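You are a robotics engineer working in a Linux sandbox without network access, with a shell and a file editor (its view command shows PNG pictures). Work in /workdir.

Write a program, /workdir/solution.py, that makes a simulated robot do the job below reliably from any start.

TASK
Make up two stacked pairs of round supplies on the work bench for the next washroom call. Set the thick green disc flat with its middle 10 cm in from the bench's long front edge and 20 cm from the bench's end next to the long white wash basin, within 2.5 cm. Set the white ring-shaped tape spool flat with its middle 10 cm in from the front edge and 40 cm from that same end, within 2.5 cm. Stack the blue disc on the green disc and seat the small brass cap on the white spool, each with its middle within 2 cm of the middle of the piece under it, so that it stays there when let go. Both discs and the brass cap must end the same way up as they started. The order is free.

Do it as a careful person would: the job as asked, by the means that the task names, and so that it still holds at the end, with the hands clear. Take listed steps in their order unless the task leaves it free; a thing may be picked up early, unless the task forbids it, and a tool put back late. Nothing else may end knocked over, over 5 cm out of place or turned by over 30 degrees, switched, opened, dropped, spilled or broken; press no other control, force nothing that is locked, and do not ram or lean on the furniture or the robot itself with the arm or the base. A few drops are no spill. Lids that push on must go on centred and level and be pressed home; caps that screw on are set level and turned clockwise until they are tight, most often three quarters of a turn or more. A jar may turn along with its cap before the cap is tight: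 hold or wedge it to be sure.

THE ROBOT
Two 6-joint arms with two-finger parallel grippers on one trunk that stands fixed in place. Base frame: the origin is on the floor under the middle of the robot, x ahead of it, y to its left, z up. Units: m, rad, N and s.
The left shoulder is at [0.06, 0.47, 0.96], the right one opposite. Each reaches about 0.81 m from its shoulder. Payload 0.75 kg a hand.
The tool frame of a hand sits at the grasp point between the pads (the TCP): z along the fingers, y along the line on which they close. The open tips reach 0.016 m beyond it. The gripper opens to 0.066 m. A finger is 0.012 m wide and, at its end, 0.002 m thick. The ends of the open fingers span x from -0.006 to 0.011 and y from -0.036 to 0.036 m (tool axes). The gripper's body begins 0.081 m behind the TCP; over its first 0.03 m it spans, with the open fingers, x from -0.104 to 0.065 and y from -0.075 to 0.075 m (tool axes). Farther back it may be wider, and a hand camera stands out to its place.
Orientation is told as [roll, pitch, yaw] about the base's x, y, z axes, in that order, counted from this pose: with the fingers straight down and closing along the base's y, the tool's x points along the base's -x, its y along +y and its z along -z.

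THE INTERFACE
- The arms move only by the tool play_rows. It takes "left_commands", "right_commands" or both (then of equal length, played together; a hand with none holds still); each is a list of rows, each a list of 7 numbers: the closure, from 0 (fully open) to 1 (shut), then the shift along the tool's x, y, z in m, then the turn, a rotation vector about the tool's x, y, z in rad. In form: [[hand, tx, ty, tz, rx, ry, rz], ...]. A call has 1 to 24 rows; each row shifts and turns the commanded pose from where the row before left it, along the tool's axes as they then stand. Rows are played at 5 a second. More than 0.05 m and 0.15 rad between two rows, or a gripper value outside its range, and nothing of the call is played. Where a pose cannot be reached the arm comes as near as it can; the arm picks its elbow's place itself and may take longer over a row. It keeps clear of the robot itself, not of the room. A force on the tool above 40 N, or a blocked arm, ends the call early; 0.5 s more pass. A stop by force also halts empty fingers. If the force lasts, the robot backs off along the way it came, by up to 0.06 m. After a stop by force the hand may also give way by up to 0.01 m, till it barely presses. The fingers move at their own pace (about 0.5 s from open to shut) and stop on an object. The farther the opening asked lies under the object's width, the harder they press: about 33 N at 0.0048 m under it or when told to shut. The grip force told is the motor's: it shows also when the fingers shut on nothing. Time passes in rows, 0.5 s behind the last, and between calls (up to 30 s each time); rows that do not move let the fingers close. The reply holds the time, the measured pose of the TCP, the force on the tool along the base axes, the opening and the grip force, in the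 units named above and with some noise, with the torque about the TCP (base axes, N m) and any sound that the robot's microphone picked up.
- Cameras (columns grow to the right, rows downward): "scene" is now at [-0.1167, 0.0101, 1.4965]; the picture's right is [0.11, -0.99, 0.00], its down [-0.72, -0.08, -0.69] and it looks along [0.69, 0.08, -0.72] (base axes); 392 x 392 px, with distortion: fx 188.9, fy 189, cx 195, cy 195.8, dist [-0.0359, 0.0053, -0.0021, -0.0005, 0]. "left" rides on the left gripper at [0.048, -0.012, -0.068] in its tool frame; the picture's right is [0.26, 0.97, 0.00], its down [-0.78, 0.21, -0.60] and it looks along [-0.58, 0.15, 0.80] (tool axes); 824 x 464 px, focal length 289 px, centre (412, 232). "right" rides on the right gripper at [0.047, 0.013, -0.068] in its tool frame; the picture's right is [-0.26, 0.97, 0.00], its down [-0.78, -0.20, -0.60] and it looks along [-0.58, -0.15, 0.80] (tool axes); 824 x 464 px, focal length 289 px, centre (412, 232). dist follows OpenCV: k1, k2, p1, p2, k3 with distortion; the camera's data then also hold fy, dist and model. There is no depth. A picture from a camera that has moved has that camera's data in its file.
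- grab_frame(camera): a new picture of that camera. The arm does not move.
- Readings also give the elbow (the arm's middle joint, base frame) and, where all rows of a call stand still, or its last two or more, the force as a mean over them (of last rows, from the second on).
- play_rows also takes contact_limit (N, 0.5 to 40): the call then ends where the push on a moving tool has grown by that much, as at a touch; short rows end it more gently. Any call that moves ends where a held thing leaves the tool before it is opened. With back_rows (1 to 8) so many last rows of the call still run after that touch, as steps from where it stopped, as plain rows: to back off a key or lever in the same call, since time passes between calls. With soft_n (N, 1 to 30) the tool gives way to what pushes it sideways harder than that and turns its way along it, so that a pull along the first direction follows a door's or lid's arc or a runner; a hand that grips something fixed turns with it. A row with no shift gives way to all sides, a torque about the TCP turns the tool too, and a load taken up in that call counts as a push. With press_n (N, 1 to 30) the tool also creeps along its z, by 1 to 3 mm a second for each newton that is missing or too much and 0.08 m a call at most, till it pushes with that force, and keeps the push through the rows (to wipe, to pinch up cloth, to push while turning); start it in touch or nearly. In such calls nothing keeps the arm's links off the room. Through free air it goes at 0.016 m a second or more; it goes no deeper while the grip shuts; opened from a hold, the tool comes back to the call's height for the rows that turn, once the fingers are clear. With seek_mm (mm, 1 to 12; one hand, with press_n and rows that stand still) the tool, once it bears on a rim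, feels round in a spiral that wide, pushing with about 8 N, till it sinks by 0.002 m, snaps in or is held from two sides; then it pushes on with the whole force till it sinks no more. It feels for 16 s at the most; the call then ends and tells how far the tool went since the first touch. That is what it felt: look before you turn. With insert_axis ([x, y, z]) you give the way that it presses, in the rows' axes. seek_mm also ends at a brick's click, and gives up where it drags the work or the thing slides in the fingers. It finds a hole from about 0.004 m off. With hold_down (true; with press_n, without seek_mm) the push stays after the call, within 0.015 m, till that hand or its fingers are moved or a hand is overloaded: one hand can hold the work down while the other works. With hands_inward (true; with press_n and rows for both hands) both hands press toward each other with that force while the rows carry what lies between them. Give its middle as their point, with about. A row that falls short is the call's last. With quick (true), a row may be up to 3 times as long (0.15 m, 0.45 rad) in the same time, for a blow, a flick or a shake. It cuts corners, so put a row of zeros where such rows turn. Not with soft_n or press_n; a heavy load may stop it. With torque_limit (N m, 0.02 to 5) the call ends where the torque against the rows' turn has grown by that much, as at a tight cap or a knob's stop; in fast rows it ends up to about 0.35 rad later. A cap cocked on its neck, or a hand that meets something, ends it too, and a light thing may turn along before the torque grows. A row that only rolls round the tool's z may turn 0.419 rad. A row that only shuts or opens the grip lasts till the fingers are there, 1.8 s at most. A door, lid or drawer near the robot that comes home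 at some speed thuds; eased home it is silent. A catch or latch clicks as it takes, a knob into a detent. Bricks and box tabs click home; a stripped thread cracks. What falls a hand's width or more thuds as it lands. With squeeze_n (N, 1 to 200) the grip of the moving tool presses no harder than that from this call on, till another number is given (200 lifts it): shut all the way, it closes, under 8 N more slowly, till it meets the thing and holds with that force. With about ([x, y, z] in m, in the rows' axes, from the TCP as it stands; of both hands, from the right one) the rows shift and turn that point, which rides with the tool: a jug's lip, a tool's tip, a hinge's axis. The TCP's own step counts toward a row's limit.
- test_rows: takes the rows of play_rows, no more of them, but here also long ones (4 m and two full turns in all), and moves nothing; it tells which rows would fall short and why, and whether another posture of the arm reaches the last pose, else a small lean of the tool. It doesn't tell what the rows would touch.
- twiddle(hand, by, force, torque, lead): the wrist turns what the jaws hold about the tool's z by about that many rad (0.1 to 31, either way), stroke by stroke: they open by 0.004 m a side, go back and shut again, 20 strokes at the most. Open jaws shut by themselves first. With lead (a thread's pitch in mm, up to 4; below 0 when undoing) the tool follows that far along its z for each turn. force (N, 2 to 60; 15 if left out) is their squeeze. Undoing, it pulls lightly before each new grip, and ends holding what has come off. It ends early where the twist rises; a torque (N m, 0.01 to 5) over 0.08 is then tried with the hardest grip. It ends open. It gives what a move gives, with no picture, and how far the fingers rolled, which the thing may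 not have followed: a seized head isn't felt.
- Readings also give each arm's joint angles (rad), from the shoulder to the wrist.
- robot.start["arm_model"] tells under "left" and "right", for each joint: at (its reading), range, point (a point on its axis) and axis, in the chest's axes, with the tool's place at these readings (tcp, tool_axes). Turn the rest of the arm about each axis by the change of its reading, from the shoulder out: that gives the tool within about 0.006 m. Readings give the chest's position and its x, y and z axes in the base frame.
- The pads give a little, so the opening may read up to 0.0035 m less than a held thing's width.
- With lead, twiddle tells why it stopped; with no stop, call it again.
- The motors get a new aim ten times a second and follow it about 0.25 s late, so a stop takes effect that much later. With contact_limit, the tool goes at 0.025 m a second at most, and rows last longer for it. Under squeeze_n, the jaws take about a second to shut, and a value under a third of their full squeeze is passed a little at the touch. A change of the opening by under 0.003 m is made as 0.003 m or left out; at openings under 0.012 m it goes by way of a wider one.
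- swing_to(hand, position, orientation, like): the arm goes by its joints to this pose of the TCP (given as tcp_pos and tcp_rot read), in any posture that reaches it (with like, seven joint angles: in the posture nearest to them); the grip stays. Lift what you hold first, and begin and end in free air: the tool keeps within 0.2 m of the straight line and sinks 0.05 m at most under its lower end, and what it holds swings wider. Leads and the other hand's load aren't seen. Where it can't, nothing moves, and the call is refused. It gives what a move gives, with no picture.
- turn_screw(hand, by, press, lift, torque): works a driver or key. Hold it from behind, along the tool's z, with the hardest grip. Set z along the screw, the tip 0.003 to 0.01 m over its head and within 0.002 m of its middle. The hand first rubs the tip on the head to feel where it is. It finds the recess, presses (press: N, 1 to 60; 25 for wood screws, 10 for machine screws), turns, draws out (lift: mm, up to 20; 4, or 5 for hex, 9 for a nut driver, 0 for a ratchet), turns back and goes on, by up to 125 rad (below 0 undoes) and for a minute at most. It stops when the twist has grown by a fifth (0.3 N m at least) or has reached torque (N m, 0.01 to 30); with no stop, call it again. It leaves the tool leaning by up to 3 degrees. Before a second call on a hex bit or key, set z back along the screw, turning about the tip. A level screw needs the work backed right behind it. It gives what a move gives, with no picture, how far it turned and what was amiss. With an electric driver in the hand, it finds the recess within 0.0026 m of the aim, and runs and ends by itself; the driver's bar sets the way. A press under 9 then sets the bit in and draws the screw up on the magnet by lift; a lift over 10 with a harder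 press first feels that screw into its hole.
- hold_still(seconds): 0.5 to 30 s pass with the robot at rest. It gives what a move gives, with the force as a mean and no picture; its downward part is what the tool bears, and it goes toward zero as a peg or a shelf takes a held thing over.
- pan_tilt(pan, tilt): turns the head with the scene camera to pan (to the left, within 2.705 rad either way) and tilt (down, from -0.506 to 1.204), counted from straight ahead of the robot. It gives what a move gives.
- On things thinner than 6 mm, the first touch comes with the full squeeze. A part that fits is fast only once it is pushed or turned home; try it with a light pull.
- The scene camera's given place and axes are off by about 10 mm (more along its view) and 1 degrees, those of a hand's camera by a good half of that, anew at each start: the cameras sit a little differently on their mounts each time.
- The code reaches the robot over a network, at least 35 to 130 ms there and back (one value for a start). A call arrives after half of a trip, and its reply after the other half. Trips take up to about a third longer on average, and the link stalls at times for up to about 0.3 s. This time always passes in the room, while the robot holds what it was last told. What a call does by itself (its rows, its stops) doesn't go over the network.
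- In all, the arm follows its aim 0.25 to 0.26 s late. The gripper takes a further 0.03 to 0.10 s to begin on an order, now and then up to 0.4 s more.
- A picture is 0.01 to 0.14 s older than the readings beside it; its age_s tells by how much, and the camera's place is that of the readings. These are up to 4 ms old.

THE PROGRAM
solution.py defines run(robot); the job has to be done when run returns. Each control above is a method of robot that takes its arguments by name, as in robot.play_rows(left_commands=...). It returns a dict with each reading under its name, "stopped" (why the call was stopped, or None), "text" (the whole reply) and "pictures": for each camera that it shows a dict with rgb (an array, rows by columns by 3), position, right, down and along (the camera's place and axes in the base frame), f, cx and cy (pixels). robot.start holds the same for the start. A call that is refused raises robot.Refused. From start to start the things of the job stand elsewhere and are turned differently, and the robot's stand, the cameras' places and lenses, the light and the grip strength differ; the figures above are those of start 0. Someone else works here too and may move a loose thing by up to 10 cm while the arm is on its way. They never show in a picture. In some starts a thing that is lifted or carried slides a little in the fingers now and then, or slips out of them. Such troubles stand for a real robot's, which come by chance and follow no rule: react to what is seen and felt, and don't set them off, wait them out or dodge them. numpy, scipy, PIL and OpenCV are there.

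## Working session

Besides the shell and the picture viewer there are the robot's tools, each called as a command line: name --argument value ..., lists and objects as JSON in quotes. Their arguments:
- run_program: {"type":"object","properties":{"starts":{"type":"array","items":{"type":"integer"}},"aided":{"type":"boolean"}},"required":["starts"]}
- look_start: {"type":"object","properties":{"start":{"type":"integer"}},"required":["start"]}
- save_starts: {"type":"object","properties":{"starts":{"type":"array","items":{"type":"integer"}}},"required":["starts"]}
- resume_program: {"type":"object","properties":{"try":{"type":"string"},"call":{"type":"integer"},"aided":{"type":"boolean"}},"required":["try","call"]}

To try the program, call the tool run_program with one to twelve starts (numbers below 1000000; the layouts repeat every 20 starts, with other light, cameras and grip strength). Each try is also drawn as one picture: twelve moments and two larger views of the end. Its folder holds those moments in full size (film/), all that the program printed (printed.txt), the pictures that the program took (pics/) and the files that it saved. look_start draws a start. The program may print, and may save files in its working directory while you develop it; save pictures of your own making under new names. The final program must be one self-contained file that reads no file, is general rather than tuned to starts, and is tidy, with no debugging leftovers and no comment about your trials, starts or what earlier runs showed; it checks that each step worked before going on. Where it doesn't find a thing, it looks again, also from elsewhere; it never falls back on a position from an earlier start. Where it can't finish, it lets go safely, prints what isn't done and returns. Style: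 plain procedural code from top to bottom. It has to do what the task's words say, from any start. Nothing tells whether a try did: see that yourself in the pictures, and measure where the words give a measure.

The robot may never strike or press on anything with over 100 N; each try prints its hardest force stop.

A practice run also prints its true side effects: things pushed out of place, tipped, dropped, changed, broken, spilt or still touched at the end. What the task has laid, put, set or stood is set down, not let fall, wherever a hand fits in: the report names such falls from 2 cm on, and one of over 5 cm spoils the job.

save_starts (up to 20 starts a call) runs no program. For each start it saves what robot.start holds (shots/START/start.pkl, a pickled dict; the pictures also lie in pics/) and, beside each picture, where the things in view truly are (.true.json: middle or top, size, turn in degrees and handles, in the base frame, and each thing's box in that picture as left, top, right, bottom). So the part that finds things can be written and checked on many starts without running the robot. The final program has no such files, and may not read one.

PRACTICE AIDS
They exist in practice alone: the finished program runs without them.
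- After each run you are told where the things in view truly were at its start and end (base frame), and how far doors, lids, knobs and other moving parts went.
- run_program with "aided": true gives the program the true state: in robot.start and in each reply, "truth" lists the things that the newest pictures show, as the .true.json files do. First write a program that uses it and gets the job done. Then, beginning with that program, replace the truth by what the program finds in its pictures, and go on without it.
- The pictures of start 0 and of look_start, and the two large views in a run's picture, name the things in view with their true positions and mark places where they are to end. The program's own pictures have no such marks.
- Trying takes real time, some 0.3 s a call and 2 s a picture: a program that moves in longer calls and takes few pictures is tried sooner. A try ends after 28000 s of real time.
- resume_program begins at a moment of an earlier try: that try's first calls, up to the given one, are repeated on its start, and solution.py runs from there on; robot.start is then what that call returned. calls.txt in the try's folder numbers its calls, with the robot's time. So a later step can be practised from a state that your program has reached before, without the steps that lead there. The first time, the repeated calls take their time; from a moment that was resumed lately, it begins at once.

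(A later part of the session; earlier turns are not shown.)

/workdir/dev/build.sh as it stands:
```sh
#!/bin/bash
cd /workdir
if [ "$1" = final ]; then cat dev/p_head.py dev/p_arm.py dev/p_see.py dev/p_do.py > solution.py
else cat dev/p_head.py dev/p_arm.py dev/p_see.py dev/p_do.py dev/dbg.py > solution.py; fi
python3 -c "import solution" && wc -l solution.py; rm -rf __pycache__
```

run_program --starts '[152,153,154,155,156,157,158,159,165,168,171,182]' --aided true

```text
start 152: the program ran to its end; ended at 227 s after 152 calls; force stops 0; side effects: none; picture: runs/037_start152/film.png
truly, at the start (base frame, m): rim block middle [0.533, -0.206, 0.871], turned -1.0 degrees; thread tape spool middle [0.557, 0.353, 0.867], turned 170.0 degrees; cistern tablet middle [0.601, -0.048, 0.869], turned -175.0 degrees; brass stop end middle [0.574, 0.202, 0.869], turned 150.0 degrees
truly, at the end (base frame, m): rim block middle [0.599, -0.11, 0.871], turned 4.0 degrees; thread tape spool middle [0.601, 0.092, 0.867], turned 146.0 degrees; cistern tablet middle [0.6, -0.11, 0.891], turned -176.0 degrees; brass stop end middle [0.599, 0.093, 0.884], turned 117.0 degrees
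truly, parts that move: floor cleaner trigger turns from 0 (shut) to 20 (open) degrees: -0 at the start, -0 to -0 on the way, -0 at the end; kitchen scale tare button slides from 0 (shut) to 2 (open) mm: -0 at the start, -0 to -0 on the way, -0 at the end; scrubber brush turns from 0 (shut) to 360 (open) degrees: 0 at the start, 0 to 0 on the way, 0 at the end; scrubber on-off key slides from 0 (shut) to 4 (open) mm: -0 at the start, -0 to -0 on the way, -0 at the end; glass cleaner trigger turns from 0 (shut) to 20 (open) degrees: -0 at the start, -0 to -0 on the way, -0 at the end
Both stacks are in place.

start 153: the program ran to its end; ended at 236 s after 159 calls; force stops 0; side effects: none; picture: runs/037_start153/film.png
truly, at the start (base frame, m): rim block middle [0.6, -0.166, 0.871], turned -58.0 degrees; thread tape spool middle [0.569, 0.253, 0.867], turned -80.0 degrees; cistern tablet middle [0.549, 0.029, 0.869], turned 106.0 degrees; brass stop end middle [0.552, 0.14, 0.869], turned 177.0 degrees
truly, at the end (base frame, m): rim block middle [0.604, -0.065, 0.871], turned -49.0 degrees; thread tape spool middle [0.598, 0.142, 0.867], turned -90.0 degrees; cistern tablet middle [0.604, -0.062, 0.891], turned 98.0 degrees; brass stop end middle [0.598, 0.141, 0.884], turned 179.0 degrees
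truly, parts that move: kitchen scale tare button slides from 0 (shut) to 2 (open) mm: -0 at the start, -0 to -0 on the way, -0 at the end; floor cleaner trigger turns from 0 (shut) to 20 (open) degrees: -0 at the start, -0 to -0 on the way, -0 at the end; glass cleaner trigger turns from 0 (shut) to 20 (open) degrees: -0 at the start, -0 to -0 on the way, -0 at the end
Both stacks are in place.

start 154: the program ran to its end; ended at 267 s after 156 calls; force stops 0; side effects: none; picture: runs/037_start154/film.png
truly, at the start (base frame, m): rim block middle [0.65, -0.179, 0.871], turned -117.0 degrees; thread tape spool middle [0.543, 0.266, 0.867], turned -92.0 degrees; cistern tablet middle [0.575, -0.022, 0.869], turned 70.0 degrees; brass stop end middle [0.533, 0.189, 0.869], turned 64.0 degrees
truly, at the end (base frame, m): rim block middle [0.596, -0.111, 0.871], turned -110.0 degrees; thread tape spool middle [0.599, 0.087, 0.867], turned -103.0 degrees; cistern tablet middle [0.598, -0.109, 0.891], turned 64.0 degrees; brass stop end middle [0.601, 0.086, 0.884], turned 75.0 degrees
truly, parts that move: floor cleaner trigger turns from 0 (shut) to 20 (open) degrees: -0 at the start, -0 to -0 on the way, -0 at the end; kitchen scale tare button slides from 0 (shut) to 2 (open) mm: -0 at the start, -0 to -0 on the way, -0 at the end; glass cleaner trigger turns from 0 (shut) to 20 (open) degrees: -0 at the start, -0 to -0 on the way, -0 at the end
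Note: the brass cap slipped out of the left hand.
Both stacks are in place.

start 155: the program ran to its end; ended at 235 s after 131 calls; force stops 0; side effects: none; picture: runs/037_start155/film.png
truly, at the start (base frame, m): rim block middle [0.558, -0.205, 0.871], turned 71.0 degrees; thread tape spool middle [0.551, 0.333, 0.867], turned -134.0 degrees; cistern tablet middle [0.57, 0.02, 0.869], turned 166.0 degrees; brass stop end middle [0.545, 0.166, 0.869], turned 8.0 degrees
truly, at the end (base frame, m): rim block middle [0.599, -0.111, 0.871], turned 77.0 degrees; thread tape spool middle [0.607, 0.089, 0.867], turned -149.0 degrees; cistern tablet middle [0.598, -0.109, 0.891], turned 156.0 degrees; brass stop end middle [0.608, 0.088, 0.884], turned 4.0 degrees
truly, parts that move: floor cleaner trigger turns from 0 (shut) to 20 (open) degrees: -0 at the start, -0 to -0 on the way, -0 at the end; kitchen scale tare button slides from 0 (shut) to 2 (open) mm: -0 at the start, -0 to -0 on the way, -0 at the end; glass cleaner trigger turns from 0 (shut) to 20 (open) degrees: -0 at the start, -0 to -0 on the way, -0 at the end; scrubber on-off key slides from 0 (shut) to 4 (open) mm: -0 at the start, -0 to -0 on the way, -0 at the end
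Both stacks are in place.

start 156: the program ran to its end; ended at 425 s after 250 calls; force stops 0; side effects: none; picture: runs/037_start156/film.png
truly, at the start (base frame, m): rim block middle [0.559, -0.25, 0.871], turned 174.0 degrees; thread tape spool middle [0.552, 0.2, 0.867], turned -98.0 degrees; cistern tablet middle [0.531, -0.028, 0.869], turned -109.0 degrees; brass stop end middle [0.556, 0.146, 0.869], turned -52.0 degrees
truly, at the end (base frame, m): rim block middle [0.602, -0.112, 0.871], turned -178.0 degrees; thread tape spool middle [0.601, 0.087, 0.867], turned -90.0 degrees; cistern tablet middle [0.604, -0.113, 0.891], turned -45.0 degrees; brass stop end middle [0.602, 0.085, 0.884], turned -59.0 degrees
truly, parts that move: floor cleaner trigger turns from 0 (shut) to 20 (open) degrees: -0 at the start, -0 to -0 on the way, -0 at the end; kitchen scale tare button slides from 0 (shut) to 2 (open) mm: -0 at the start, -0 to -0 on the way, -0 at the end; glass cleaner trigger turns from 0 (shut) to 20 (open) degrees: -0 at the start, -0 to -0 on the way, -0 at the end
Note: the blue disc slipped out of the right hand.
Note: the blue disc has tipped.
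Note: the brass cap is not where it was.
Both stacks are in place.

start 157: the program ran to its end; ended at 254 s after 158 calls; force stops 0; side effects: none; picture: runs/037_start157/film.png
truly, at the start (base frame, m): rim block middle [0.642, -0.261, 0.871], turned -16.0 degrees; thread tape spool middle [0.552, 0.288, 0.867], turned 4.0 degrees; cistern tablet middle [0.656, -0.046, 0.869], turned 90.0 degrees; brass stop end middle [0.546, 0.135, 0.869], turned -114.0 degrees
truly, at the end (base frame, m): rim block middle [0.6, -0.113, 0.871], turned -1.0 degrees; thread tape spool middle [0.6, 0.085, 0.867], turned -11.0 degrees; cistern tablet middle [0.599, -0.112, 0.891], turned 98.0 degrees; brass stop end middle [0.599, 0.086, 0.884], turned -115.0 degrees
truly, parts that move: floor cleaner trigger turns from 0 (shut) to 20 (open) degrees: -0 at the start, -0 to -0 on the way, -0 at the end; kitchen scale tare button slides from 0 (shut) to 2 (open) mm: -0 at the start, -0 to -0 on the way, -0 at the end; glass cleaner trigger turns from 0 (shut) to 20 (open) degrees: -0 at the start, -0 to -0 on the way, -0 at the end; sprayer relief button slides from 0 (shut) to 4 (open) mm: -0 at the start, -0 to -0 on the way, -0 at the end
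Both stacks are in place.

start 158: the program ran to its end; ended at 239 s after 145 calls; force stops 0; side effects: none; picture: runs/037_start158/film.png
truly, at the start (base frame, m): rim block middle [0.645, -0.162, 0.871], turned 167.0 degrees; thread tape spool middle [0.569, 0.359, 0.867], turned 153.0 degrees; cistern tablet middle [0.613, 0.056, 0.869], turned -5.0 degrees; brass stop end middle [0.542, 0.271, 0.869], turned 133.0 degrees; strength tester pen middle [0.782, 0.222, 0.869], turned -90.0 degrees
truly, at the end (base frame, m): rim block middle [0.599, -0.059, 0.871], turned 177.0 degrees; thread tape spool middle [0.601, 0.139, 0.867], turned 135.0 degrees; cistern tablet middle [0.596, -0.06, 0.891], turned -33.0 degrees; brass stop end middle [0.603, 0.139, 0.884], turned 124.0 degrees
truly, parts that move: kitchen scale tare button slides from 0 (shut) to 2 (open) mm: -0 at the start, -0 to -0 on the way, -0 at the end; floor cleaner trigger turns from 0 (shut) to 20 (open) degrees: -0 at the start, -0 to -0 on the way, -0 at the end; glass cleaner trigger turns from 0 (shut) to 20 (open) degrees: -0 at the start, -0 to -0 on the way, -0 at the end; scrubber on-off key slides from 0 (shut) to 4 (open) mm: -0 at the start, -0 to -0 on the way, -0 at the end
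Both stacks are in place.

start 159: the program ran to its end; ended at 208 s after 131 calls; force stops 0; side effects: none; picture: runs/037_start159/film.png
truly, at the start (base frame, m): rim block middle [0.533, -0.165, 0.871], turned 35.0 degrees; thread tape spool middle [0.535, 0.321, 0.867], turned 114.0 degrees; cistern tablet middle [0.524, -0.062, 0.869], turned 119.0 degrees; brass stop end middle [0.55, 0.21, 0.869], turned 100.0 degrees
truly, at the end (base frame, m): rim block middle [0.597, -0.105, 0.871], turned 36.0 degrees; thread tape spool middle [0.604, 0.088, 0.867], turned 95.0 degrees; cistern tablet middle [0.597, -0.106, 0.891], turned 111.0 degrees; brass stop end middle [0.603, 0.087, 0.884], turned 92.0 degrees
truly, parts that move: floor cleaner trigger turns from 0 (shut) to 20 (open) degrees: -0 at the start, -0 to -0 on the way, -0 at the end; kitchen scale tare button slides from 0 (shut) to 2 (open) mm: -0 at the start, -0 to -0 on the way, -0 at the end; glass cleaner trigger turns from 0 (shut) to 20 (open) degrees: -0 at the start, -0 to -0 on the way, -0 at the end; scrubber on-off key slides from 0 (shut) to 4 (open) mm: -0 at the start, -0 to -0 on the way, -0 at the end
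Both stacks are in place.

start 165: the program ran to its end; ended at 230 s after 142 calls; force stops 0; side effects: none; picture: runs/037_start165/film.png
truly, at the start (base frame, m): rim block middle [0.687, -0.15, 0.871], turned 150.0 degrees; thread tape spool middle [0.584, 0.247, 0.867], turned 134.0 degrees; cistern tablet middle [0.53, 0.001, 0.869], turned 7.0 degrees; brass stop end middle [0.565, 0.164, 0.869], turned 52.0 degrees
truly, at the end (base frame, m): rim block middle [0.607, -0.117, 0.871], turned 157.0 degrees; thread tape spool middle [0.601, 0.096, 0.867], turned 122.0 degrees; cistern tablet middle [0.607, -0.116, 0.891], turned -3.0 degrees; brass stop end middle [0.6, 0.095, 0.884], turned 48.0 degrees
truly, parts that move: floor cleaner trigger turns from 0 (shut) to 20 (open) degrees: -0 at the start, -0 to -0 on the way, -0 at the end; kitchen scale tare button slides from 0 (shut) to 2 (open) mm: -0 at the start, -0 to -0 on the way, -0 at the end; glass cleaner trigger turns from 0 (shut) to 20 (open) degrees: -0 at the start, -0 to -0 on the way, -0 at the end; sprayer relief button slides from 0 (shut) to 4 (open) mm: -0 at the start, -0 to -0 on the way, -0 at the end
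Both stacks are in place.

start 168: the program ran to its end; ended at 307 s after 194 calls; force stops 1, the hardest at 40 N; side effects: none; picture: runs/037_start168/film.png
truly, at the start (base frame, m): rim block middle [0.646, -0.194, 0.871], turned 2.0 degrees; thread tape spool middle [0.583, 0.262, 0.867], turned 116.0 degrees; cistern tablet middle [0.66, -0.005, 0.869], turned 18.0 degrees; brass stop end middle [0.568, 0.144, 0.869], turned 99.0 degrees
truly, at the end (base frame, m): rim block middle [0.6, -0.109, 0.871], turned 15.0 degrees; thread tape spool middle [0.604, 0.093, 0.867], turned 113.0 degrees; cistern tablet middle [0.6, -0.109, 0.891], turned -15.0 degrees; brass stop end middle [0.601, 0.096, 0.884], turned 110.0 degrees
truly, parts that move: floor cleaner trigger turns from 0 (shut) to 20 (open) degrees: -0 at the start, -0 to -0 on the way, -0 at the end; kitchen scale tare button slides from 0 (shut) to 2 (open) mm: -0 at the start, -0 to -0 on the way, -0 at the end; glass cleaner trigger turns from 0 (shut) to 20 (open) degrees: -0 at the start, -0 to -0 on the way, -0 at the end; sprayer relief button slides from 0 (shut) to 4 (open) mm: -0 at the start, -0 to -0 on the way, -0 at the end; scrubber on-off key slides from 0 (shut) to 4 (open) mm: -0 at the start, -0 to -0 on the way, -0 at the end
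Note: the green disc slipped out of the right hand.
Both stacks are in place.

start 171: the program ran to its end; ended at 285 s after 181 calls; force stops 0; side effects: none; picture: runs/037_start171/film.png
truly, at the start (base frame, m): rim block middle [0.536, -0.174, 0.871], turned 99.0 degrees; thread tape spool middle [0.577, 0.373, 0.867], turned -62.0 degrees; cistern tablet middle [0.678, 0.056, 0.869], turned -30.0 degrees; brass stop end middle [0.57, 0.28, 0.869], turned -168.0 degrees; strength tester pen middle [0.782, 0.222, 0.869], turned -90.0 degrees
truly, at the end (base frame, m): rim block middle [0.604, -0.065, 0.871], turned 106.0 degrees; thread tape spool middle [0.602, 0.146, 0.867], turned -82.0 degrees; cistern tablet middle [0.604, -0.065, 0.891], turned -60.0 degrees; brass stop end middle [0.602, 0.146, 0.884], turned -179.0 degrees
truly, parts that move: kitchen scale tare button slides from 0 (shut) to 2 (open) mm: -0 at the start, -0 to -0 on the way, -0 at the end; floor cleaner trigger turns from 0 (shut) to 20 (open) degrees: -0 at the start, -0 to -0 on the way, -0 at the end; glass cleaner trigger turns from 0 (shut) to 20 (open) degrees: -0 at the start, -0 to -0 on the way, -0 at the end; scrubber on-off key slides from 0 (shut) to 4 (open) mm: -0 at the start, -0 to -0 on the way, -0 at the end
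Note: the green disc is not where it was.
Both stacks are in place.

start 182: the program ran to its end; ended at 222 s after 131 calls; force stops 0; side effects: none; picture: runs/037_start182/film.png
truly, at the start (base frame, m): rim block middle [0.653, -0.339, 0.871], turned -1.0 degrees; thread tape spool middle [0.581, 0.205, 0.867], turned 87.0 degrees; cistern tablet middle [0.53, -0.207, 0.869], turned 130.0 degrees; brass stop end middle [0.552, 0.092, 0.869], turned 133.0 degrees
truly, at the end (base frame, m): rim block middle [0.598, -0.157, 0.871], turned 16.0 degrees; thread tape spool middle [0.6, 0.037, 0.867], turned 75.0 degrees; cistern tablet middle [0.598, -0.158, 0.891], turned 132.0 degrees; brass stop end middle [0.602, 0.036, 0.884], turned 131.0 degrees
truly, parts that move: floor cleaner trigger turns from 0 (shut) to 20 (open) degrees: -0 at the start, -0 to -0 on the way, -0 at the end; kitchen scale tare button slides from 0 (shut) to 2 (open) mm: -0 at the start, -0 to -0 on the way, -0 at the end; glass cleaner trigger turns from 0 (shut) to 20 (open) degrees: -0 at the start, -0 to -0 on the way, -0 at the end
Both stacks are in place.
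```

```bash
cd /workdir; cp dev/p_*.py dev/bak6/; dev/build.sh final; grep -nE "truth|pickle|open\(|LOG|say\(|debug|DROP" solution.py; md5sum solution.py; ls runs | sed 's/.*start//' | sort -n | uniq | tr '\n' ' '
```

```text
1383 solution.py
e186264d4dd59cf8b314933c0f3df490  solution.py
0 1 2 3 4 5 6 7 8 9 10 11 12 13 14 15 16 17 18 19 21 23 28 31 40 42 44 46 100 101 102 103 104 105 106 107 108 109 110 111 112 113 114 115 116 117 118 119 122 129 131 133 135 138 140 141 142 143 144 145 146 147 148 149 150 151 152 153 154 155 156 157 158 159 165 168 171 182 
```

run_program --starts '[200,201,202,203,204,205,206,207,208,209,210,211]'

```text
start 200: the program ran to its end; ended at 233 s after 153 calls; force stops 0; side effects: none; picture: runs/038_start200/film.png
truly, at the start (base frame, m): rim block middle [0.563, -0.231, 0.871], turned 148.0 degrees; thread tape spool middle [0.592, 0.421, 0.867], turned -105.0 degrees; cistern tablet middle [0.615, 0.074, 0.869], turned 67.0 degrees; brass stop end middle [0.582, 0.268, 0.869], turned 98.0 degrees
truly, at the end (base frame, m): rim block middle [0.6, -0.062, 0.871], turned 160.0 degrees; thread tape spool middle [0.601, 0.137, 0.867], turned -131.0 degrees; cistern tablet middle [0.601, -0.063, 0.891], turned 80.0 degrees; brass stop end middle [0.603, 0.134, 0.884], turned 91.0 degrees
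truly, parts that move: kitchen scale tare button slides from 0 (shut) to 2 (open) mm: -0 at the start, -0 to -0 on the way, -0 at the end; floor cleaner trigger turns from 0 (shut) to 20 (open) degrees: -0 at the start, -0 to -0 on the way, -0 at the end; glass cleaner trigger turns from 0 (shut) to 20 (open) degrees: -0 at the start, -0 to -0 on the way, -0 at the end; scrubber on-off key slides from 0 (shut) to 4 (open) mm: -0 at the start, -0 to -0 on the way, -0 at the end; scrubber brush turns from 0 (shut) to 360 (open) degrees: 0 at the start, 0 to 0 on the way, 0 at the end
Both stacks are in place.

start 201: the program ran to its end; ended at 230 s after 151 calls; force stops 0; side effects: none; picture: runs/038_start201/film.png
truly, at the start (base frame, m): rim block middle [0.635, -0.219, 0.871], turned 86.0 degrees; thread tape spool middle [0.578, 0.376, 0.867], turned -173.0 degrees; cistern tablet middle [0.603, -0.042, 0.869], turned -118.0 degrees; brass stop end middle [0.603, 0.239, 0.869], turned 93.0 degrees; strength tester pen middle [0.782, 0.172, 0.869], turned -90.0 degrees; mixing beaker middle [0.827, 0.31, 0.918], turned -90.0 degrees; furred drain grate middle [0.792, 0.41, 0.862], turned 180.0 degrees
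truly, at the end (base frame, m): rim block middle [0.6, -0.112, 0.871], turned 95.0 degrees; thread tape spool middle [0.598, 0.089, 0.867], turned 165.0 degrees; cistern tablet middle [0.601, -0.11, 0.891], turned -151.0 degrees; brass stop end middle [0.599, 0.09, 0.884], turned 81.0 degrees
truly, parts that move: floor cleaner trigger turns from 0 (shut) to 20 (open) degrees: -0 at the start, -0 to -0 on the way, -0 at the end; kitchen scale tare button slides from 0 (shut) to 2 (open) mm: -0 at the start, -0 to -0 on the way, -0 at the end; glass cleaner trigger turns from 0 (shut) to 20 (open) degrees: -0 at the start, -0 to -0 on the way, -0 at the end; sprayer relief button slides from 0 (shut) to 4 (open) mm: -0 at the start, -0 to -0 on the way, -0 at the end; scrubber on-off key slides from 0 (shut) to 4 (open) mm: -0 at the start, -0 to -0 on the way, -0 at the end; scrubber brush turns from 0 (shut) to 360 (open) degrees: 0 at the start, 0 to 0 on the way, 0 at the end
Both stacks are in place.

start 202: the program ran to its end; ended at 253 s after 161 calls; force stops 0; side effects: none; picture: runs/038_start202/film.png
truly, at the start (base frame, m): rim block middle [0.653, -0.339, 0.871], turned -1.0 degrees; thread tape spool middle [0.581, 0.205, 0.867], turned 88.0 degrees; cistern tablet middle [0.53, -0.207, 0.869], turned 130.0 degrees; brass stop end middle [0.552, 0.092, 0.869], turned 133.0 degrees
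truly, at the end (base frame, m): rim block middle [0.599, -0.157, 0.871], turned 6.0 degrees; thread tape spool middle [0.601, 0.036, 0.867], turned 75.0 degrees; cistern tablet middle [0.602, -0.156, 0.891], turned 130.0 degrees; brass stop end middle [0.602, 0.035, 0.884], turned 131.0 degrees
truly, parts that move: floor cleaner trigger turns from 0 (shut) to 20 (open) degrees: -0 at the start, -0 to -0 on the way, -0 at the end; kitchen scale tare button slides from 0 (shut) to 2 (open) mm: -0 at the start, -0 to -0 on the way, -0 at the end; glass cleaner trigger turns from 0 (shut) to 20 (open) degrees: -0 at the start, -0 to -0 on the way, -0 at the end
Note: the green disc slipped out of the right hand.
Both stacks are in place.

start 203: the program ran to its end; ended at 334 s after 207 calls; force stops 0; side effects: none; picture: runs/038_start203/film.png
truly, at the start (base frame, m): rim block middle [0.645, -0.182, 0.871], turned 100.0 degrees; thread tape spool middle [0.553, 0.407, 0.867], turned 73.0 degrees; cistern tablet middle [0.6, 0.073, 0.869], turned 162.0 degrees; brass stop end middle [0.549, 0.272, 0.869], turned -47.0 degrees
truly, at the end (base frame, m): rim block middle [0.603, -0.063, 0.871], turned 108.0 degrees; thread tape spool middle [0.605, 0.139, 0.867], turned 29.0 degrees; cistern tablet middle [0.603, -0.062, 0.891], turned 117.0 degrees; brass stop end middle [0.604, 0.139, 0.884], turned -58.0 degrees
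truly, parts that move: kitchen scale tare button slides from 0 (shut) to 2 (open) mm: -0 at the start, -0 to -0 on the way, -0 at the end; floor cleaner trigger turns from 0 (shut) to 20 (open) degrees: -0 at the start, -0 to -0 on the way, -0 at the end; glass cleaner trigger turns from 0 (shut) to 20 (open) degrees: -0 at the start, -0 to -0 on the way, -0 at the end; sprayer relief button slides from 0 (shut) to 4 (open) mm: -0 at the start, -0 to -0 on the way, -0 at the end; scrubber on-off key slides from 0 (shut) to 4 (open) mm: -0 at the start, -0 to -0 on the way, -0 at the end
Note: the blue disc slipped out of the right hand.
Both stacks are in place.

start 204: the program ran to its end; ended at 753 s after 368 calls; force stops 59, the hardest at 40 N; side effects: none; picture: runs/038_start204/film.png
truly, at the start (base frame, m): rim block middle [0.53, -0.173, 0.871], turned -141.0 degrees; thread tape spool middle [0.563, 0.418, 0.867], turned 44.0 degrees; cistern tablet middle [0.617, 0.024, 0.869], turned -22.0 degrees; brass stop end middle [0.583, 0.311, 0.869], turned 19.0 degrees; strength tester pen middle [0.782, 0.222, 0.869], turned -90.0 degrees
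truly, at the end (base frame, m): rim block middle [0.53, -0.173, 0.871], turned -141.0 degrees; thread tape spool middle [0.563, 0.418, 0.867], turned 44.0 degrees; cistern tablet middle [0.667, 0.003, 0.869], turned -15.0 degrees
truly, parts that move: kitchen scale tare button slides from 0 (shut) to 2 (open) mm: -0 at the start, -0 to -0 on the way, -0 at the end; floor cleaner trigger turns from 0 (shut) to 20 (open) degrees: -0 at the start, -0 to -0 on the way, -0 at the end; glass cleaner trigger turns from 0 (shut) to 20 (open) degrees: -0 at the start, -0 to -0 on the way, -0 at the end; sprayer relief button slides from 0 (shut) to 4 (open) mm: -0 at the start, -0 to -0 on the way, -0 at the end
Note: the right hand stays 0.070 m off its way.
Note: the right hand stays 0.037 m off its way.
Note: the right hand stays 0.060 m off its way.
Note: the right hand stays 0.043 m off its way.
Note: the left hand stays 0.048 m off its way.
Note: the right hand stays 0.059 m off its way.
Note: the right hand stays 0.030 m off its way.
Note: the right hand stays 0.031 m off its way.
Note: the right hand stays 0.038 m off its way.
Note: the right hand stays 0.041 m off its way.
Note: the right hand stays 0.034 m off its way.
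Note: the right hand stays 0.051 m off its way.
Not in place: brass cap, blue disc, white spool, green disc.

start 205: the program ran to its end; ended at 211 s after 132 calls; force stops 0; side effects: none; picture: runs/038_start205/film.png
truly, at the start (base frame, m): rim block middle [0.687, -0.15, 0.871], turned 150.0 degrees; thread tape spool middle [0.584, 0.247, 0.867], turned 134.0 degrees; cistern tablet middle [0.53, 0.001, 0.869], turned 7.0 degrees; brass stop end middle [0.565, 0.164, 0.869], turned 52.0 degrees
truly, at the end (base frame, m): rim block middle [0.607, -0.119, 0.871], turned 156.0 degrees; thread tape spool middle [0.605, 0.092, 0.867], turned 123.0 degrees; cistern tablet middle [0.608, -0.118, 0.891], turned -4.0 degrees; brass stop end middle [0.605, 0.093, 0.884], turned 48.0 degrees
truly, parts that move: floor cleaner trigger turns from 0 (shut) to 20 (open) degrees: -0 at the start, -0 to -0 on the way, -0 at the end; kitchen scale tare button slides from 0 (shut) to 2 (open) mm: -0 at the start, -0 to -0 on the way, -0 at the end; glass cleaner trigger turns from 0 (shut) to 20 (open) degrees: -0 at the start, -0 to -0 on the way, -0 at the end; sprayer relief button slides from 0 (shut) to 4 (open) mm: -0 at the start, -0 to -0 on the way, -0 at the end
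Both stacks are in place.

start 206: the program ran to its end; ended at 246 s after 158 calls; force stops 0; side effects: none; picture: runs/038_start206/film.png
truly, at the start (base frame, m): rim block middle [0.651, -0.147, 0.871], turned 32.0 degrees; thread tape spool middle [0.572, 0.341, 0.867], turned 94.0 degrees; cistern tablet middle [0.535, 0.161, 0.869], turned -39.0 degrees; brass stop end middle [0.55, 0.276, 0.869], turned -30.0 degrees
truly, at the end (base frame, m): rim block middle [0.599, -0.058, 0.871], turned 41.0 degrees; thread tape spool middle [0.602, 0.142, 0.867], turned 109.0 degrees; cistern tablet middle [0.599, -0.059, 0.891], turned -57.0 degrees; brass stop end middle [0.602, 0.143, 0.884], turned -58.0 degrees
truly, parts that move: kitchen scale tare button slides from 0 (shut) to 2 (open) mm: -0 at the start, -0 to -0 on the way, -0 at the end; floor cleaner trigger turns from 0 (shut) to 20 (open) degrees: -0 at the start, -0 to -0 on the way, -0 at the end; glass cleaner trigger turns from 0 (shut) to 20 (open) degrees: -0 at the start, -0 to -0 on the way, -0 at the end
Both stacks are in place.

start 207: the program ran to its end; ended at 272 s after 154 calls; force stops 0; side effects: none; picture: runs/038_start207/film.png
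truly, at the start (base frame, m): rim block middle [0.58, -0.254, 0.871], turned -157.0 degrees; thread tape spool middle [0.615, 0.332, 0.867], turned 7.0 degrees; cistern tablet middle [0.528, 0.009, 0.869], turned 130.0 degrees; brass stop end middle [0.587, 0.157, 0.869], turned -101.0 degrees
truly, at the end (base frame, m): rim block middle [0.599, -0.109, 0.871], turned -144.0 degrees; thread tape spool middle [0.606, 0.087, 0.867], turned -14.0 degrees; cistern tablet middle [0.598, -0.109, 0.891], turned 118.0 degrees; brass stop end middle [0.608, 0.085, 0.884], turned -102.0 degrees
truly, parts that move: floor cleaner trigger turns from 0 (shut) to 20 (open) degrees: -0 at the start, -0 to -0 on the way, -0 at the end; kitchen scale tare button slides from 0 (shut) to 2 (open) mm: -0 at the start, -0 to -0 on the way, -0 at the end; glass cleaner trigger turns from 0 (shut) to 20 (open) degrees: -0 at the start, -0 to -0 on the way, -0 at the end; scrubber on-off key slides from 0 (shut) to 4 (open) mm: -0 at the start, -0 to -0 on the way, -0 at the end; scrubber brush turns from 0 (shut) to 360 (open) degrees: 0 at the start, 0 to 0 on the way, 0 at the end
Note: the green disc slipped out of the right hand.
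Both stacks are in place.

start 208: the program ran to its end; ended at 299 s after 185 calls; force stops 10, the hardest at 40 N; side effects: none; picture: runs/038_start208/film.png
truly, at the start (base frame, m): rim block middle [0.646, -0.194, 0.871], turned 2.0 degrees; thread tape spool middle [0.583, 0.262, 0.867], turned 116.0 degrees; cistern tablet middle [0.66, -0.005, 0.869], turned 18.0 degrees; brass stop end middle [0.568, 0.144, 0.869], turned 99.0 degrees
truly, at the end (base frame, m): rim block middle [0.599, -0.111, 0.871], turned 12.0 degrees; thread tape spool middle [0.605, 0.094, 0.867], turned 102.0 degrees; cistern tablet middle [0.6, -0.11, 0.891], turned -30.0 degrees; brass stop end middle [0.604, 0.092, 0.884], turned 107.0 degrees
truly, parts that move: floor cleaner trigger turns from 0 (shut) to 20 (open) degrees: -0 at the start, -0 to -0 on the way, -0 at the end; kitchen scale tare button slides from 0 (shut) to 2 (open) mm: -0 at the start, -0 to -0 on the way, -0 at the end; glass cleaner trigger turns from 0 (shut) to 20 (open) degrees: -0 at the start, -0 to -0 on the way, -0 at the end
Note: the right hand stays 0.135 m off its way.
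Both stacks are in place.

start 209: the program ran to its end; ended at 272 s after 156 calls; force stops 0; side effects: none; picture: runs/038_start209/film.png
truly, at the start (base frame, m): rim block middle [0.602, -0.168, 0.871], turned 151.0 degrees; thread tape spool middle [0.562, 0.294, 0.867], turned 74.0 degrees; cistern tablet middle [0.664, 0.03, 0.869], turned 116.0 degrees; brass stop end middle [0.56, 0.229, 0.869], turned -50.0 degrees; strength tester pen middle [0.782, 0.222, 0.869], turned -90.0 degrees
truly, at the end (base frame, m): rim block middle [0.6, -0.062, 0.871], turned 161.0 degrees; thread tape spool middle [0.601, 0.143, 0.867], turned 69.0 degrees; cistern tablet middle [0.601, -0.062, 0.891], turned 118.0 degrees; brass stop end middle [0.603, 0.144, 0.884], turned -55.0 degrees
truly, parts that move: kitchen scale tare button slides from 0 (shut) to 2 (open) mm: -0 at the start, -0 to -0 on the way, -0 at the end; floor cleaner trigger turns from 0 (shut) to 20 (open) degrees: -0 at the start, -0 to -0 on the way, -0 at the end; glass cleaner trigger turns from 0 (shut) to 20 (open) degrees: -0 at the start, -0 to -0 on the way, -0 at the end
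Both stacks are in place.

start 210: the program ran to its end; ended at 224 s after 139 calls; force stops 0; side effects: none; picture: runs/038_start210/film.png
truly, at the start (base frame, m): rim block middle [0.629, -0.309, 0.871], turned 49.0 degrees; thread tape spool middle [0.553, 0.171, 0.867], turned -110.0 degrees; cistern tablet middle [0.639, -0.082, 0.869], turned -32.0 degrees; brass stop end middle [0.564, 0.099, 0.869], turned 154.0 degrees
truly, at the end (base frame, m): rim block middle [0.6, -0.159, 0.871], turned 62.0 degrees; thread tape spool middle [0.602, 0.038, 0.867], turned -116.0 degrees; cistern tablet middle [0.601, -0.16, 0.891], turned -51.0 degrees; brass stop end middle [0.6, 0.036, 0.884], turned 151.0 degrees
truly, parts that move: floor cleaner trigger turns from 0 (shut) to 20 (open) degrees: -0 at the start, -0 to -0 on the way, -0 at the end; kitchen scale tare button slides from 0 (shut) to 2 (open) mm: -0 at the start, -0 to -0 on the way, -0 at the end; glass cleaner trigger turns from 0 (shut) to 20 (open) degrees: -0 at the start, -0 to -0 on the way, -0 at the end
Both stacks are in place.

start 211: the program ran to its end; ended at 259 s after 160 calls; force stops 0; side effects: none; picture: runs/038_start211/film.png
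truly, at the start (base frame, m): rim block middle [0.536, -0.174, 0.871], turned 99.0 degrees; thread tape spool middle [0.577, 0.373, 0.867], turned -62.0 degrees; cistern tablet middle [0.678, 0.056, 0.869], turned -30.0 degrees; brass stop end middle [0.57, 0.28, 0.869], turned -168.0 degrees
truly, at the end (base frame, m): rim block middle [0.605, -0.066, 0.871], turned 105.0 degrees; thread tape spool middle [0.601, 0.147, 0.867], turned -85.0 degrees; cistern tablet middle [0.606, -0.066, 0.891], turned -76.0 degrees; brass stop end middle [0.601, 0.146, 0.884], turned -177.0 degrees
truly, parts that move: kitchen scale tare button slides from 0 (shut) to 2 (open) mm: -0 at the start, -0 to -0 on the way, -0 at the end; floor cleaner trigger turns from 0 (shut) to 20 (open) degrees: -0 at the start, -0 to -0 on the way, -0 at the end; glass cleaner trigger turns from 0 (shut) to 20 (open) degrees: -0 at the start, -0 to -0 on the way, -0 at the end; scrubber on-off key slides from 0 (shut) to 4 (open) mm: -0 at the start, -0 to -0 on the way, -0 at the end
Both stacks are in place.
```

```bash
cd /workdir; ls runs/038_start204; wc runs/038_start204/calls.txt; sed -n 1,110p runs/038_start204/calls.txt | cut -c1-260
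```

```text
calls.txt
film
film.png
pics
printed.txt
solution.py
 368 1472 8012 runs/038_start204/calls.txt
1 1.4 s play_rows
2 2.7 s swing_to
3 4.2 s play_rows
4 5.6 s play_rows
5 7.4 s swing_to
6 8.8 s play_rows
7 11.1 s play_rows
8 11.2 s grab_frame
9 14.7 s play_rows
10 17.3 s play_rows
11 17.4 s grab_frame
12 20.9 s play_rows
13 24.8 s play_rows
14 24.9 s grab_frame
15 29.4 s play_rows
16 31.6 s play_rows
17 31.8 s grab_frame
18 36.2 s play_rows
19 41.0 s play_rows
20 42.5 s play_rows
21 42.6 s grab_frame
22 45.0 s play_rows
23 45.1 s grab_frame
24 47.1 s play_rows
25 48.1 s play_rows
26 55.0 s play_rows
27 60.4 s play_rows
28 61.8 s play_rows
29 62.0 s grab_frame
30 65.3 s play_rows
31 66.4 s play_rows
32 66.6 s grab_frame
33 69.0 s play_rows
34 70.6 s play_rows
35 72.1 s play_rows
36 74.4 s play_rows
37 76.2 s play_rows
38 78.1 s play_rows
39 79.7 s play_rows
40 81.9 s play_rows
41 84.1 s swing_to
42 85.5 s play_rows
43 88.0 s play_rows
44 88.1 s grab_frame
45 91.2 s play_rows
46 93.9 s play_rows
47 94.0 s grab_frame
48 97.2 s play_rows
49 100.8 s play_rows
50 101.0 s grab_frame
51 104.8 s play_rows
52 104.9 s grab_frame
53 109.1 s play_rows
54 109.2 s grab_frame
55 112.2 s play_rows
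56 113.2 s play_rows
57 113.4 s grab_frame
58 121.2 s play_rows
59 126.5 s play_rows
60 127.9 s play_rows
61 128.0 s grab_frame
62 131.3 s play_rows
63 131.4 s grab_frame
64 133.7 s play_rows
65 135.4 s play_rows
66 137.7 s play_rows
67 139.4 s play_rows
68 141.7 s play_rows
69 143.9 s play_rows
70 145.3 s play_rows
71 147.8 s play_rows
72 150.0 s swing_to
73 151.4 s play_rows
74 153.7 s play_rows
75 153.8 s grab_frame
76 156.4 s play_rows
77 159.1 s play_rows
78 159.2 s grab_frame
79 162.1 s play_rows
80 165.8 s play_rows
81 166.0 s grab_frame
82 169.9 s play_rows
83 170.0 s grab_frame
84 174.2 s play_rows
85 174.4 s grab_frame
86 177.2 s play_rows
87 177.3 s grab_frame
88 185.0 s play_rows
89 190.3 s play_rows
90 191.8 s play_rows
91 191.9 s grab_frame
92 195.1 s play_rows
93 195.2 s grab_frame
94 197.7 s play_rows
95 199.1 s play_rows
96 201.0 s play_rows
97 203.1 s play_rows
98 205.1 s play_rows
99 207.2 s play_rows
100 208.7 s play_rows
101 210.9 s play_rows
102 213.1 s swing_to
103 214.5 s play_rows
104 216.8 s play_rows
105 216.9 s grab_frame
106 219.6 s play_rows
107 222.2 s play_rows
108 222.4 s grab_frame
109 225.3 s play_rows
110 228.8 s play_rows
```

View /workdir/runs/038_start204/film.png

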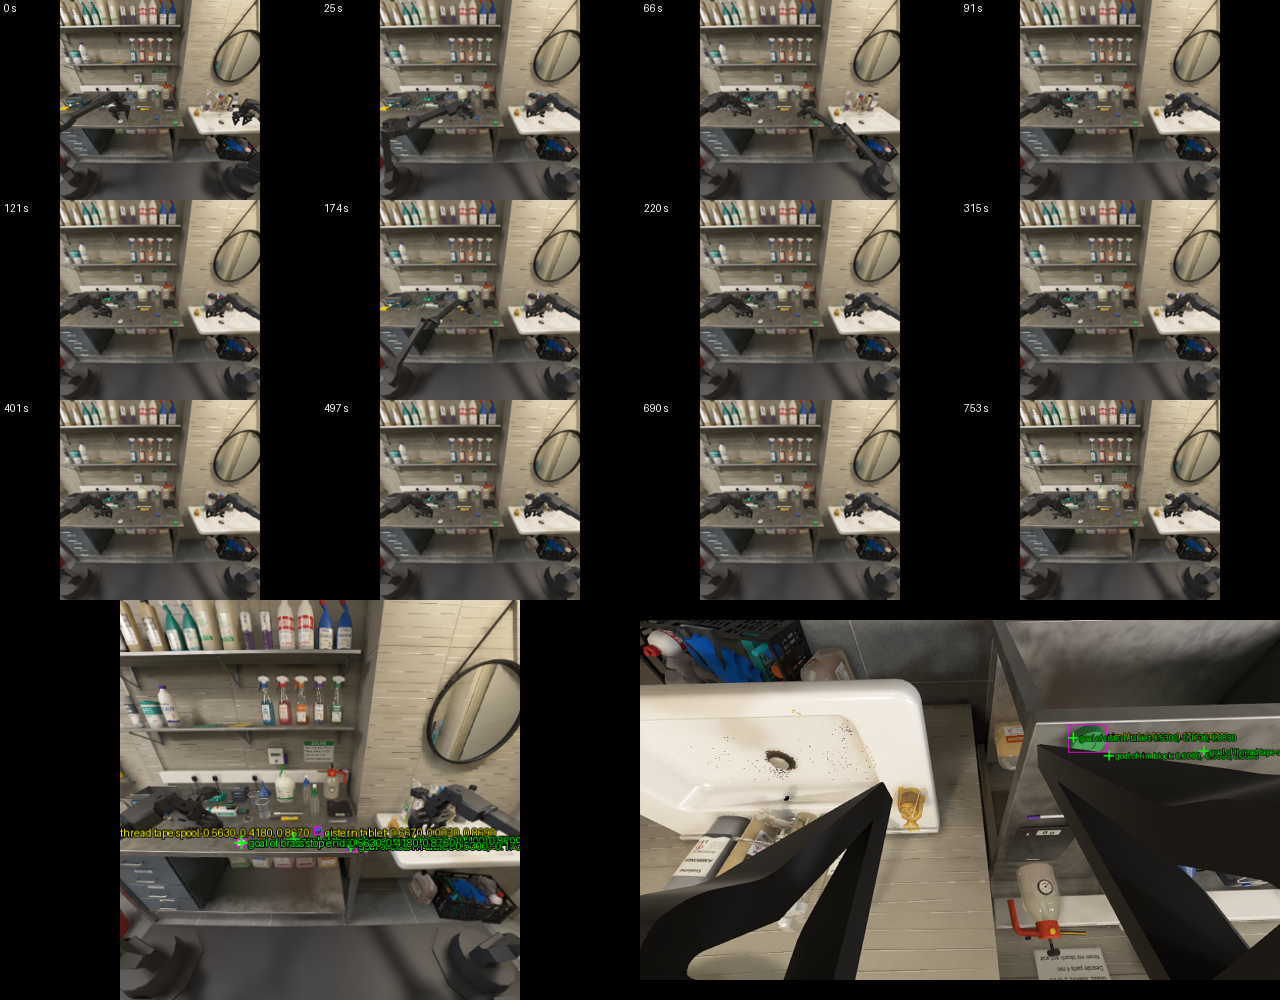

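```bash
cd /workdir; dev/build.sh
```

```text
1442 solution.py
```

run_program --starts '[204,208]' --aided true

```text
start 204: the program ran to its end; ended at 262 s after 154 calls; force stops 0; side effects: none; picture: runs/039_start204/film.png
truly, at the start (base frame, m): rim block middle [0.53, -0.173, 0.871], turned -141.0 degrees; thread tape spool middle [0.563, 0.418, 0.867], turned 44.0 degrees; cistern tablet middle [0.617, 0.024, 0.869], turned -22.0 degrees; brass stop end middle [0.583, 0.311, 0.869], turned 19.0 degrees; strength tester pen middle [0.782, 0.222, 0.869], turned -90.0 degrees
truly, at the end (base frame, m): rim block middle [0.599, -0.06, 0.871], turned -135.0 degrees; thread tape spool middle [0.602, 0.146, 0.867], turned 21.0 degrees; cistern tablet middle [0.597, -0.06, 0.891], turned -34.0 degrees; brass stop end middle [0.601, 0.146, 0.884], turned 4.0 degrees
truly, parts that move: kitchen scale tare button slides from 0 (shut) to 2 (open) mm: -0 at the start, -0 to -0 on the way, -0 at the end; floor cleaner trigger turns from 0 (shut) to 20 (open) degrees: -0 at the start, -0 to -0 on the way, -0 at the end; glass cleaner trigger turns from 0 (shut) to 20 (open) degrees: -0 at the start, -0 to -0 on the way, -0 at the end; scrubber brush turns from 0 (shut) to 360 (open) degrees: 0 at the start, 0 to 0 on the way, 0 at the end; scrubber on-off key slides from 0 (shut) to 4 (open) mm: -0 at the start, -0 to -0 on the way, -0 at the end
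Both stacks are in place.

start 208: the program ran to its end; ended at 276 s after 163 calls; force stops 0; side effects: none; picture: runs/039_start208/film.png
truly, at the start (base frame, m): rim block middle [0.646, -0.194, 0.871], turned 2.0 degrees; thread tape spool middle [0.583, 0.262, 0.867], turned 116.0 degrees; cistern tablet middle [0.66, -0.005, 0.869], turned 18.0 degrees; brass stop end middle [0.568, 0.144, 0.869], turned 99.0 degrees
truly, at the end (base frame, m): rim block middle [0.598, -0.11, 0.871], turned 11.0 degrees; thread tape spool middle [0.602, 0.092, 0.867], turned 102.0 degrees; cistern tablet middle [0.598, -0.109, 0.891], turned 0.0 degrees; brass stop end middle [0.603, 0.092, 0.884], turned 107.0 degrees
truly, parts that move: floor cleaner trigger turns from 0 (shut) to 20 (open) degrees: -0 at the start, -0 to -0 on the way, -0 at the end; kitchen scale tare button slides from 0 (shut) to 2 (open) mm: -0 at the start, -0 to -0 on the way, -0 at the end; glass cleaner trigger turns from 0 (shut) to 20 (open) degrees: -0 at the start, -0 to -0 on the way, -0 at the end
Both stacks are in place.
```

```bash
cd /workdir; cat > dev/an40.py <<'EOF'
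import re,glob,numpy as np
np.set_printoptions(precision=2,suppress=True,linewidth=200)
num=r'[-\d.]+'
def arr(s): return np.array([float(x) for x in re.findall(num,s)])
R=[]
for f in sorted(glob.glob('/workdir/runs/03*/trace.txt')):
    run=f.split('/')[-2];prev=None
    for l in open(f):
        m=re.match(r'\s+dq \[(.*?)\] lag \[(.*?)\] rise \[(.*?)\] fall \[(.*?)\]',l)
        if m: prev=[arr(x) for x in m.groups()];continue
        m=re.match(r'\s+([\d.]+) move (\w) \[(.*?)\] (.*?)err \[(.*?)\] elb (\S+) j4 (\S+) j5 (\S+) F \[(.*?)\] op (\S+) (.*)',l)
        if m:
            p=arr(m[3])+arr(m[5]);F=arr(m[9]);sh=np.array([60,470 if m[2]=='l' else -470]);u=(p[:2]-sh)/np.linalg.norm(p[:2]-sh)
            R.append(dict(run=run,h=m[2],elb=float(m[6]),F=F,Fr=F[:2]@u,stop='force' in m[11],touch='TOUCH' in m[4],lag=prev))
            prev=None
if __name__=='__main__':
    for lo in np.arange(.1,1.3,.05):
        r=[x for x in R if lo<=x['elb']<lo+.05 and not x['touch']]
        if r: print('%.2f'%lo,len(r),'stops',sum(x['stop'] for x in r),np.percentile([x['Fr'] for x in r if not x['stop']],[0,5,25,50,75,95,100]))
    print()
    for run in sorted({x['run'] for x in R}):
        o=[]
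        for h in 'lr':
            r=[-x['Fr']*np.sin(x['elb']) for x in R if x['run']==run and x['h']==h and .8<x['elb']<1.6 and not x['touch']]
            o.append('%5.1f %5.1f'%(np.percentile(r,90),np.percentile(r,10)) if len(r)>5 else ' '*11)
        print(run.ljust(14),*o,sum(x['stop'] for x in R if x['run']==run))
EOF
python3 dev/an40.py
```

```text
0.25 2 stops 0 [0.71 1.   2.19 3.68 5.16 6.35 6.65]
0.30 16 stops 0 [-25.98 -25.83 -22.56 -13.1   -0.02  11.76  29.46]
0.35 33 stops 0 [-31.11 -28.26 -26.31 -17.06   6.26  27.62  32.88]
0.40 16 stops 0 [-31.83 -31.54 -25.97  -9.92  11.53  20.21  27.22]
0.45 22 stops 1 [-34.49 -33.   -29.53 -16.03  -2.43  21.88  35.91]
0.50 27 stops 3 [-37.23 -36.66 -34.02 -31.36 -19.45  -0.23  17.51]
0.55 48 stops 3 [-37.03 -36.37 -32.89 -13.77   0.26  35.91  38.68]
0.60 60 stops 9 [-36.89 -35.56 -33.07  -5.21   2.77  36.68  38.45]
0.65 75 stops 2 [-35.49 -34.47 -32.19 -28.4    3.57  37.34  38.26]
0.70 92 stops 1 [-33.87 -32.26 -31.01 -28.     2.35  32.14  34.13]
0.75 137 stops 0 [-35.71 -32.71 -29.3  -22.84   1.56  30.95  37.13]
0.80 288 stops 0 [-33.75 -31.24 -28.72 -23.24   1.87  27.97  35.51]
0.85 374 stops 0 [-31.52 -29.84 -26.96 -16.61   4.07  30.35  34.86]
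0.90 533 stops 0 [-31.03 -29.03 -26.08  -8.2    6.65  29.47  35.58]
0.95 602 stops 0 [-29.3  -27.2  -24.57  -5.78   6.74  28.85  32.68]
1.00 454 stops 0 [-27.65 -25.71 -22.88  -1.4   23.17  28.92  31.57]
1.05 345 stops 0 [-26.09 -24.94 -22.26   4.84  25.38  28.59  29.95]
1.10 184 stops 0 [-26.51 -24.41 -22.16  -1.44  24.38  27.65  29.75]
1.15 201 stops 0 [-24.98 -22.77 -20.77 -11.69   4.88  25.74  29.29]
1.20 180 stops 0 [-22.87 -21.66 -19.76 -18.59   3.71  24.58  26.11]
1.25 154 stops 0 [-21.63 -20.79 -18.82  -0.97   6.99  24.14  25.82]

030_start100    22.3 -23.3  22.9 -23.8 0
030_start101    21.1 -21.6  22.2 -22.4 0
030_start102    20.2 -21.6  21.6  -4.7 0
030_start103    22.8 -23.6  21.6 -22.4 0
030_start104    21.4 -22.4  21.8 -24.2 0
030_start105    20.2 -19.1  19.4 -21.1 0
030_start106    20.4 -22.2  21.1 -22.2 3
030_start107    18.1 -21.2  21.8 -23.3 0
030_start108    20.6  -8.1  21.9 -19.5 1
030_start109    19.7 -20.2  19.5 -21.8 0
031_start106    22.3 -17.3  21.6 -23.5 0
031_start110    23.1 -24.1  20.5 -21.3 0
031_start111    20.7 -20.3  20.3 -21.8 0
031_start112    20.6 -19.2  19.3 -19.8 0
031_start113    20.3 -22.0  21.4 -21.3 0
031_start114    22.9 -17.2  20.0 -22.8 0
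031_start115    20.2 -21.9  20.7 -21.4 0
031_start116    22.4 -11.5  19.9  -6.9 0
031_start117    22.2 -11.9  23.5 -22.0 0
031_start118    21.2 -23.3  23.3 -23.6 0
031_start119    23.5 -16.1  19.7 -11.5 0
032_start101    19.8 -15.8  22.2 -21.5 0
032_start104    20.9 -20.7  23.4 -24.3 0
032_start112    20.1 -20.9  19.5 -18.7 0
032_start113    20.7 -19.9  20.9 -23.1 0
032_start116    22.8  -5.8  20.4 -12.8 0
032_start119    22.9 -17.0  19.3 -13.0 0
032_start122    22.0 -21.8  20.1  -4.3 0
032_start129    20.0 -18.7  19.8 -23.2 0
032_start131    21.1 -22.1  20.9 -22.4 0
032_start133    21.1 -20.0  20.9 -22.6 0
032_start135    19.9 -22.5  21.1 -22.7 0
032_start138    20.0 -22.9  22.9 -25.3 0
033_start0      21.6 -21.7             0
033_start10     21.7 -24.5  18.7 -19.8 0
033_start14     22.2 -21.0             0
033_start17     22.1  -6.7             0
033_start3      22.3 -22.0             0
033_start5      19.5 -21.7             0
034_start1                  22.5 -24.4 8
034_start11     21.3 -20.3  20.4 -22.3 0
034_start13     18.3 -18.4  21.5 -20.4 0
034_start15                 21.2 -19.8 0
034_start2                  20.6  -6.7 0
034_start4      21.6 -22.3  21.6 -23.3 2
034_start6      19.8  18.2  21.2 -23.8 0
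034_start8      17.2 -21.5  22.3 -22.5 2
035_start1                  22.4 -24.9 0
035_start12                 19.0 -21.0 0
035_start15                 20.6 -22.1 0
035_start19                 19.9 -22.0 0
035_start7                  21.4 -19.9 0
035_start8      19.2 -20.2  22.2 -24.7 1
036_start140    22.1 -22.3  23.6 -22.5 0
036_start141    20.3 -21.0  22.6 -21.6 0
036_start142    23.2 -21.1  21.2  -5.2 0
036_start143    23.2 -23.8  21.2 -24.0 0
036_start144    21.8 -22.6  22.8 -24.7 0
036_start145    20.4 -17.0  20.1 -20.1 0
036_start146    21.2 -13.7  21.7 -22.8 0
036_start147    19.3 -19.1  22.1 -16.8 0
036_start148    20.3  -9.1  22.6 -22.8 2
036_start149    20.6 -17.2  20.6 -21.9 0
036_start150    23.2 -23.9  19.2 -17.0 0
036_start151    19.6 -21.8  20.7 -22.7 0
037_start152    19.3 -21.2  19.4 -19.6 0
037_start153    20.0 -17.1  20.5 -22.8 0
037_start154    22.0 -15.7  20.2 -23.0 0
037_start155    20.5 -20.1  20.6 -21.8 0
037_start156    22.0 -20.3  19.9 -19.3 0
037_start157    22.8  -7.9  23.8 -23.5 0
037_start158    20.1 -22.7  22.8 -23.1 0
037_start159    22.6 -16.2  20.6  -6.3 0
037_start165    19.5 -14.3  20.6 -20.3 0
037_start168    20.6 -15.6  21.7 -19.1 1
037_start171    20.4 -20.1  21.1 -22.4 0
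037_start182    21.4 -24.4  21.0 -15.8 0
039_start204    21.4 -22.1  22.5 -24.3 0
039_start208    20.9 -22.7  22.4 -24.7 0
```

save_starts --starts '[204]'

```text
shots/204: start.pkl, pics/000_scene.true.json, pics/000_right.true.json, pics/000_left.true.json
```

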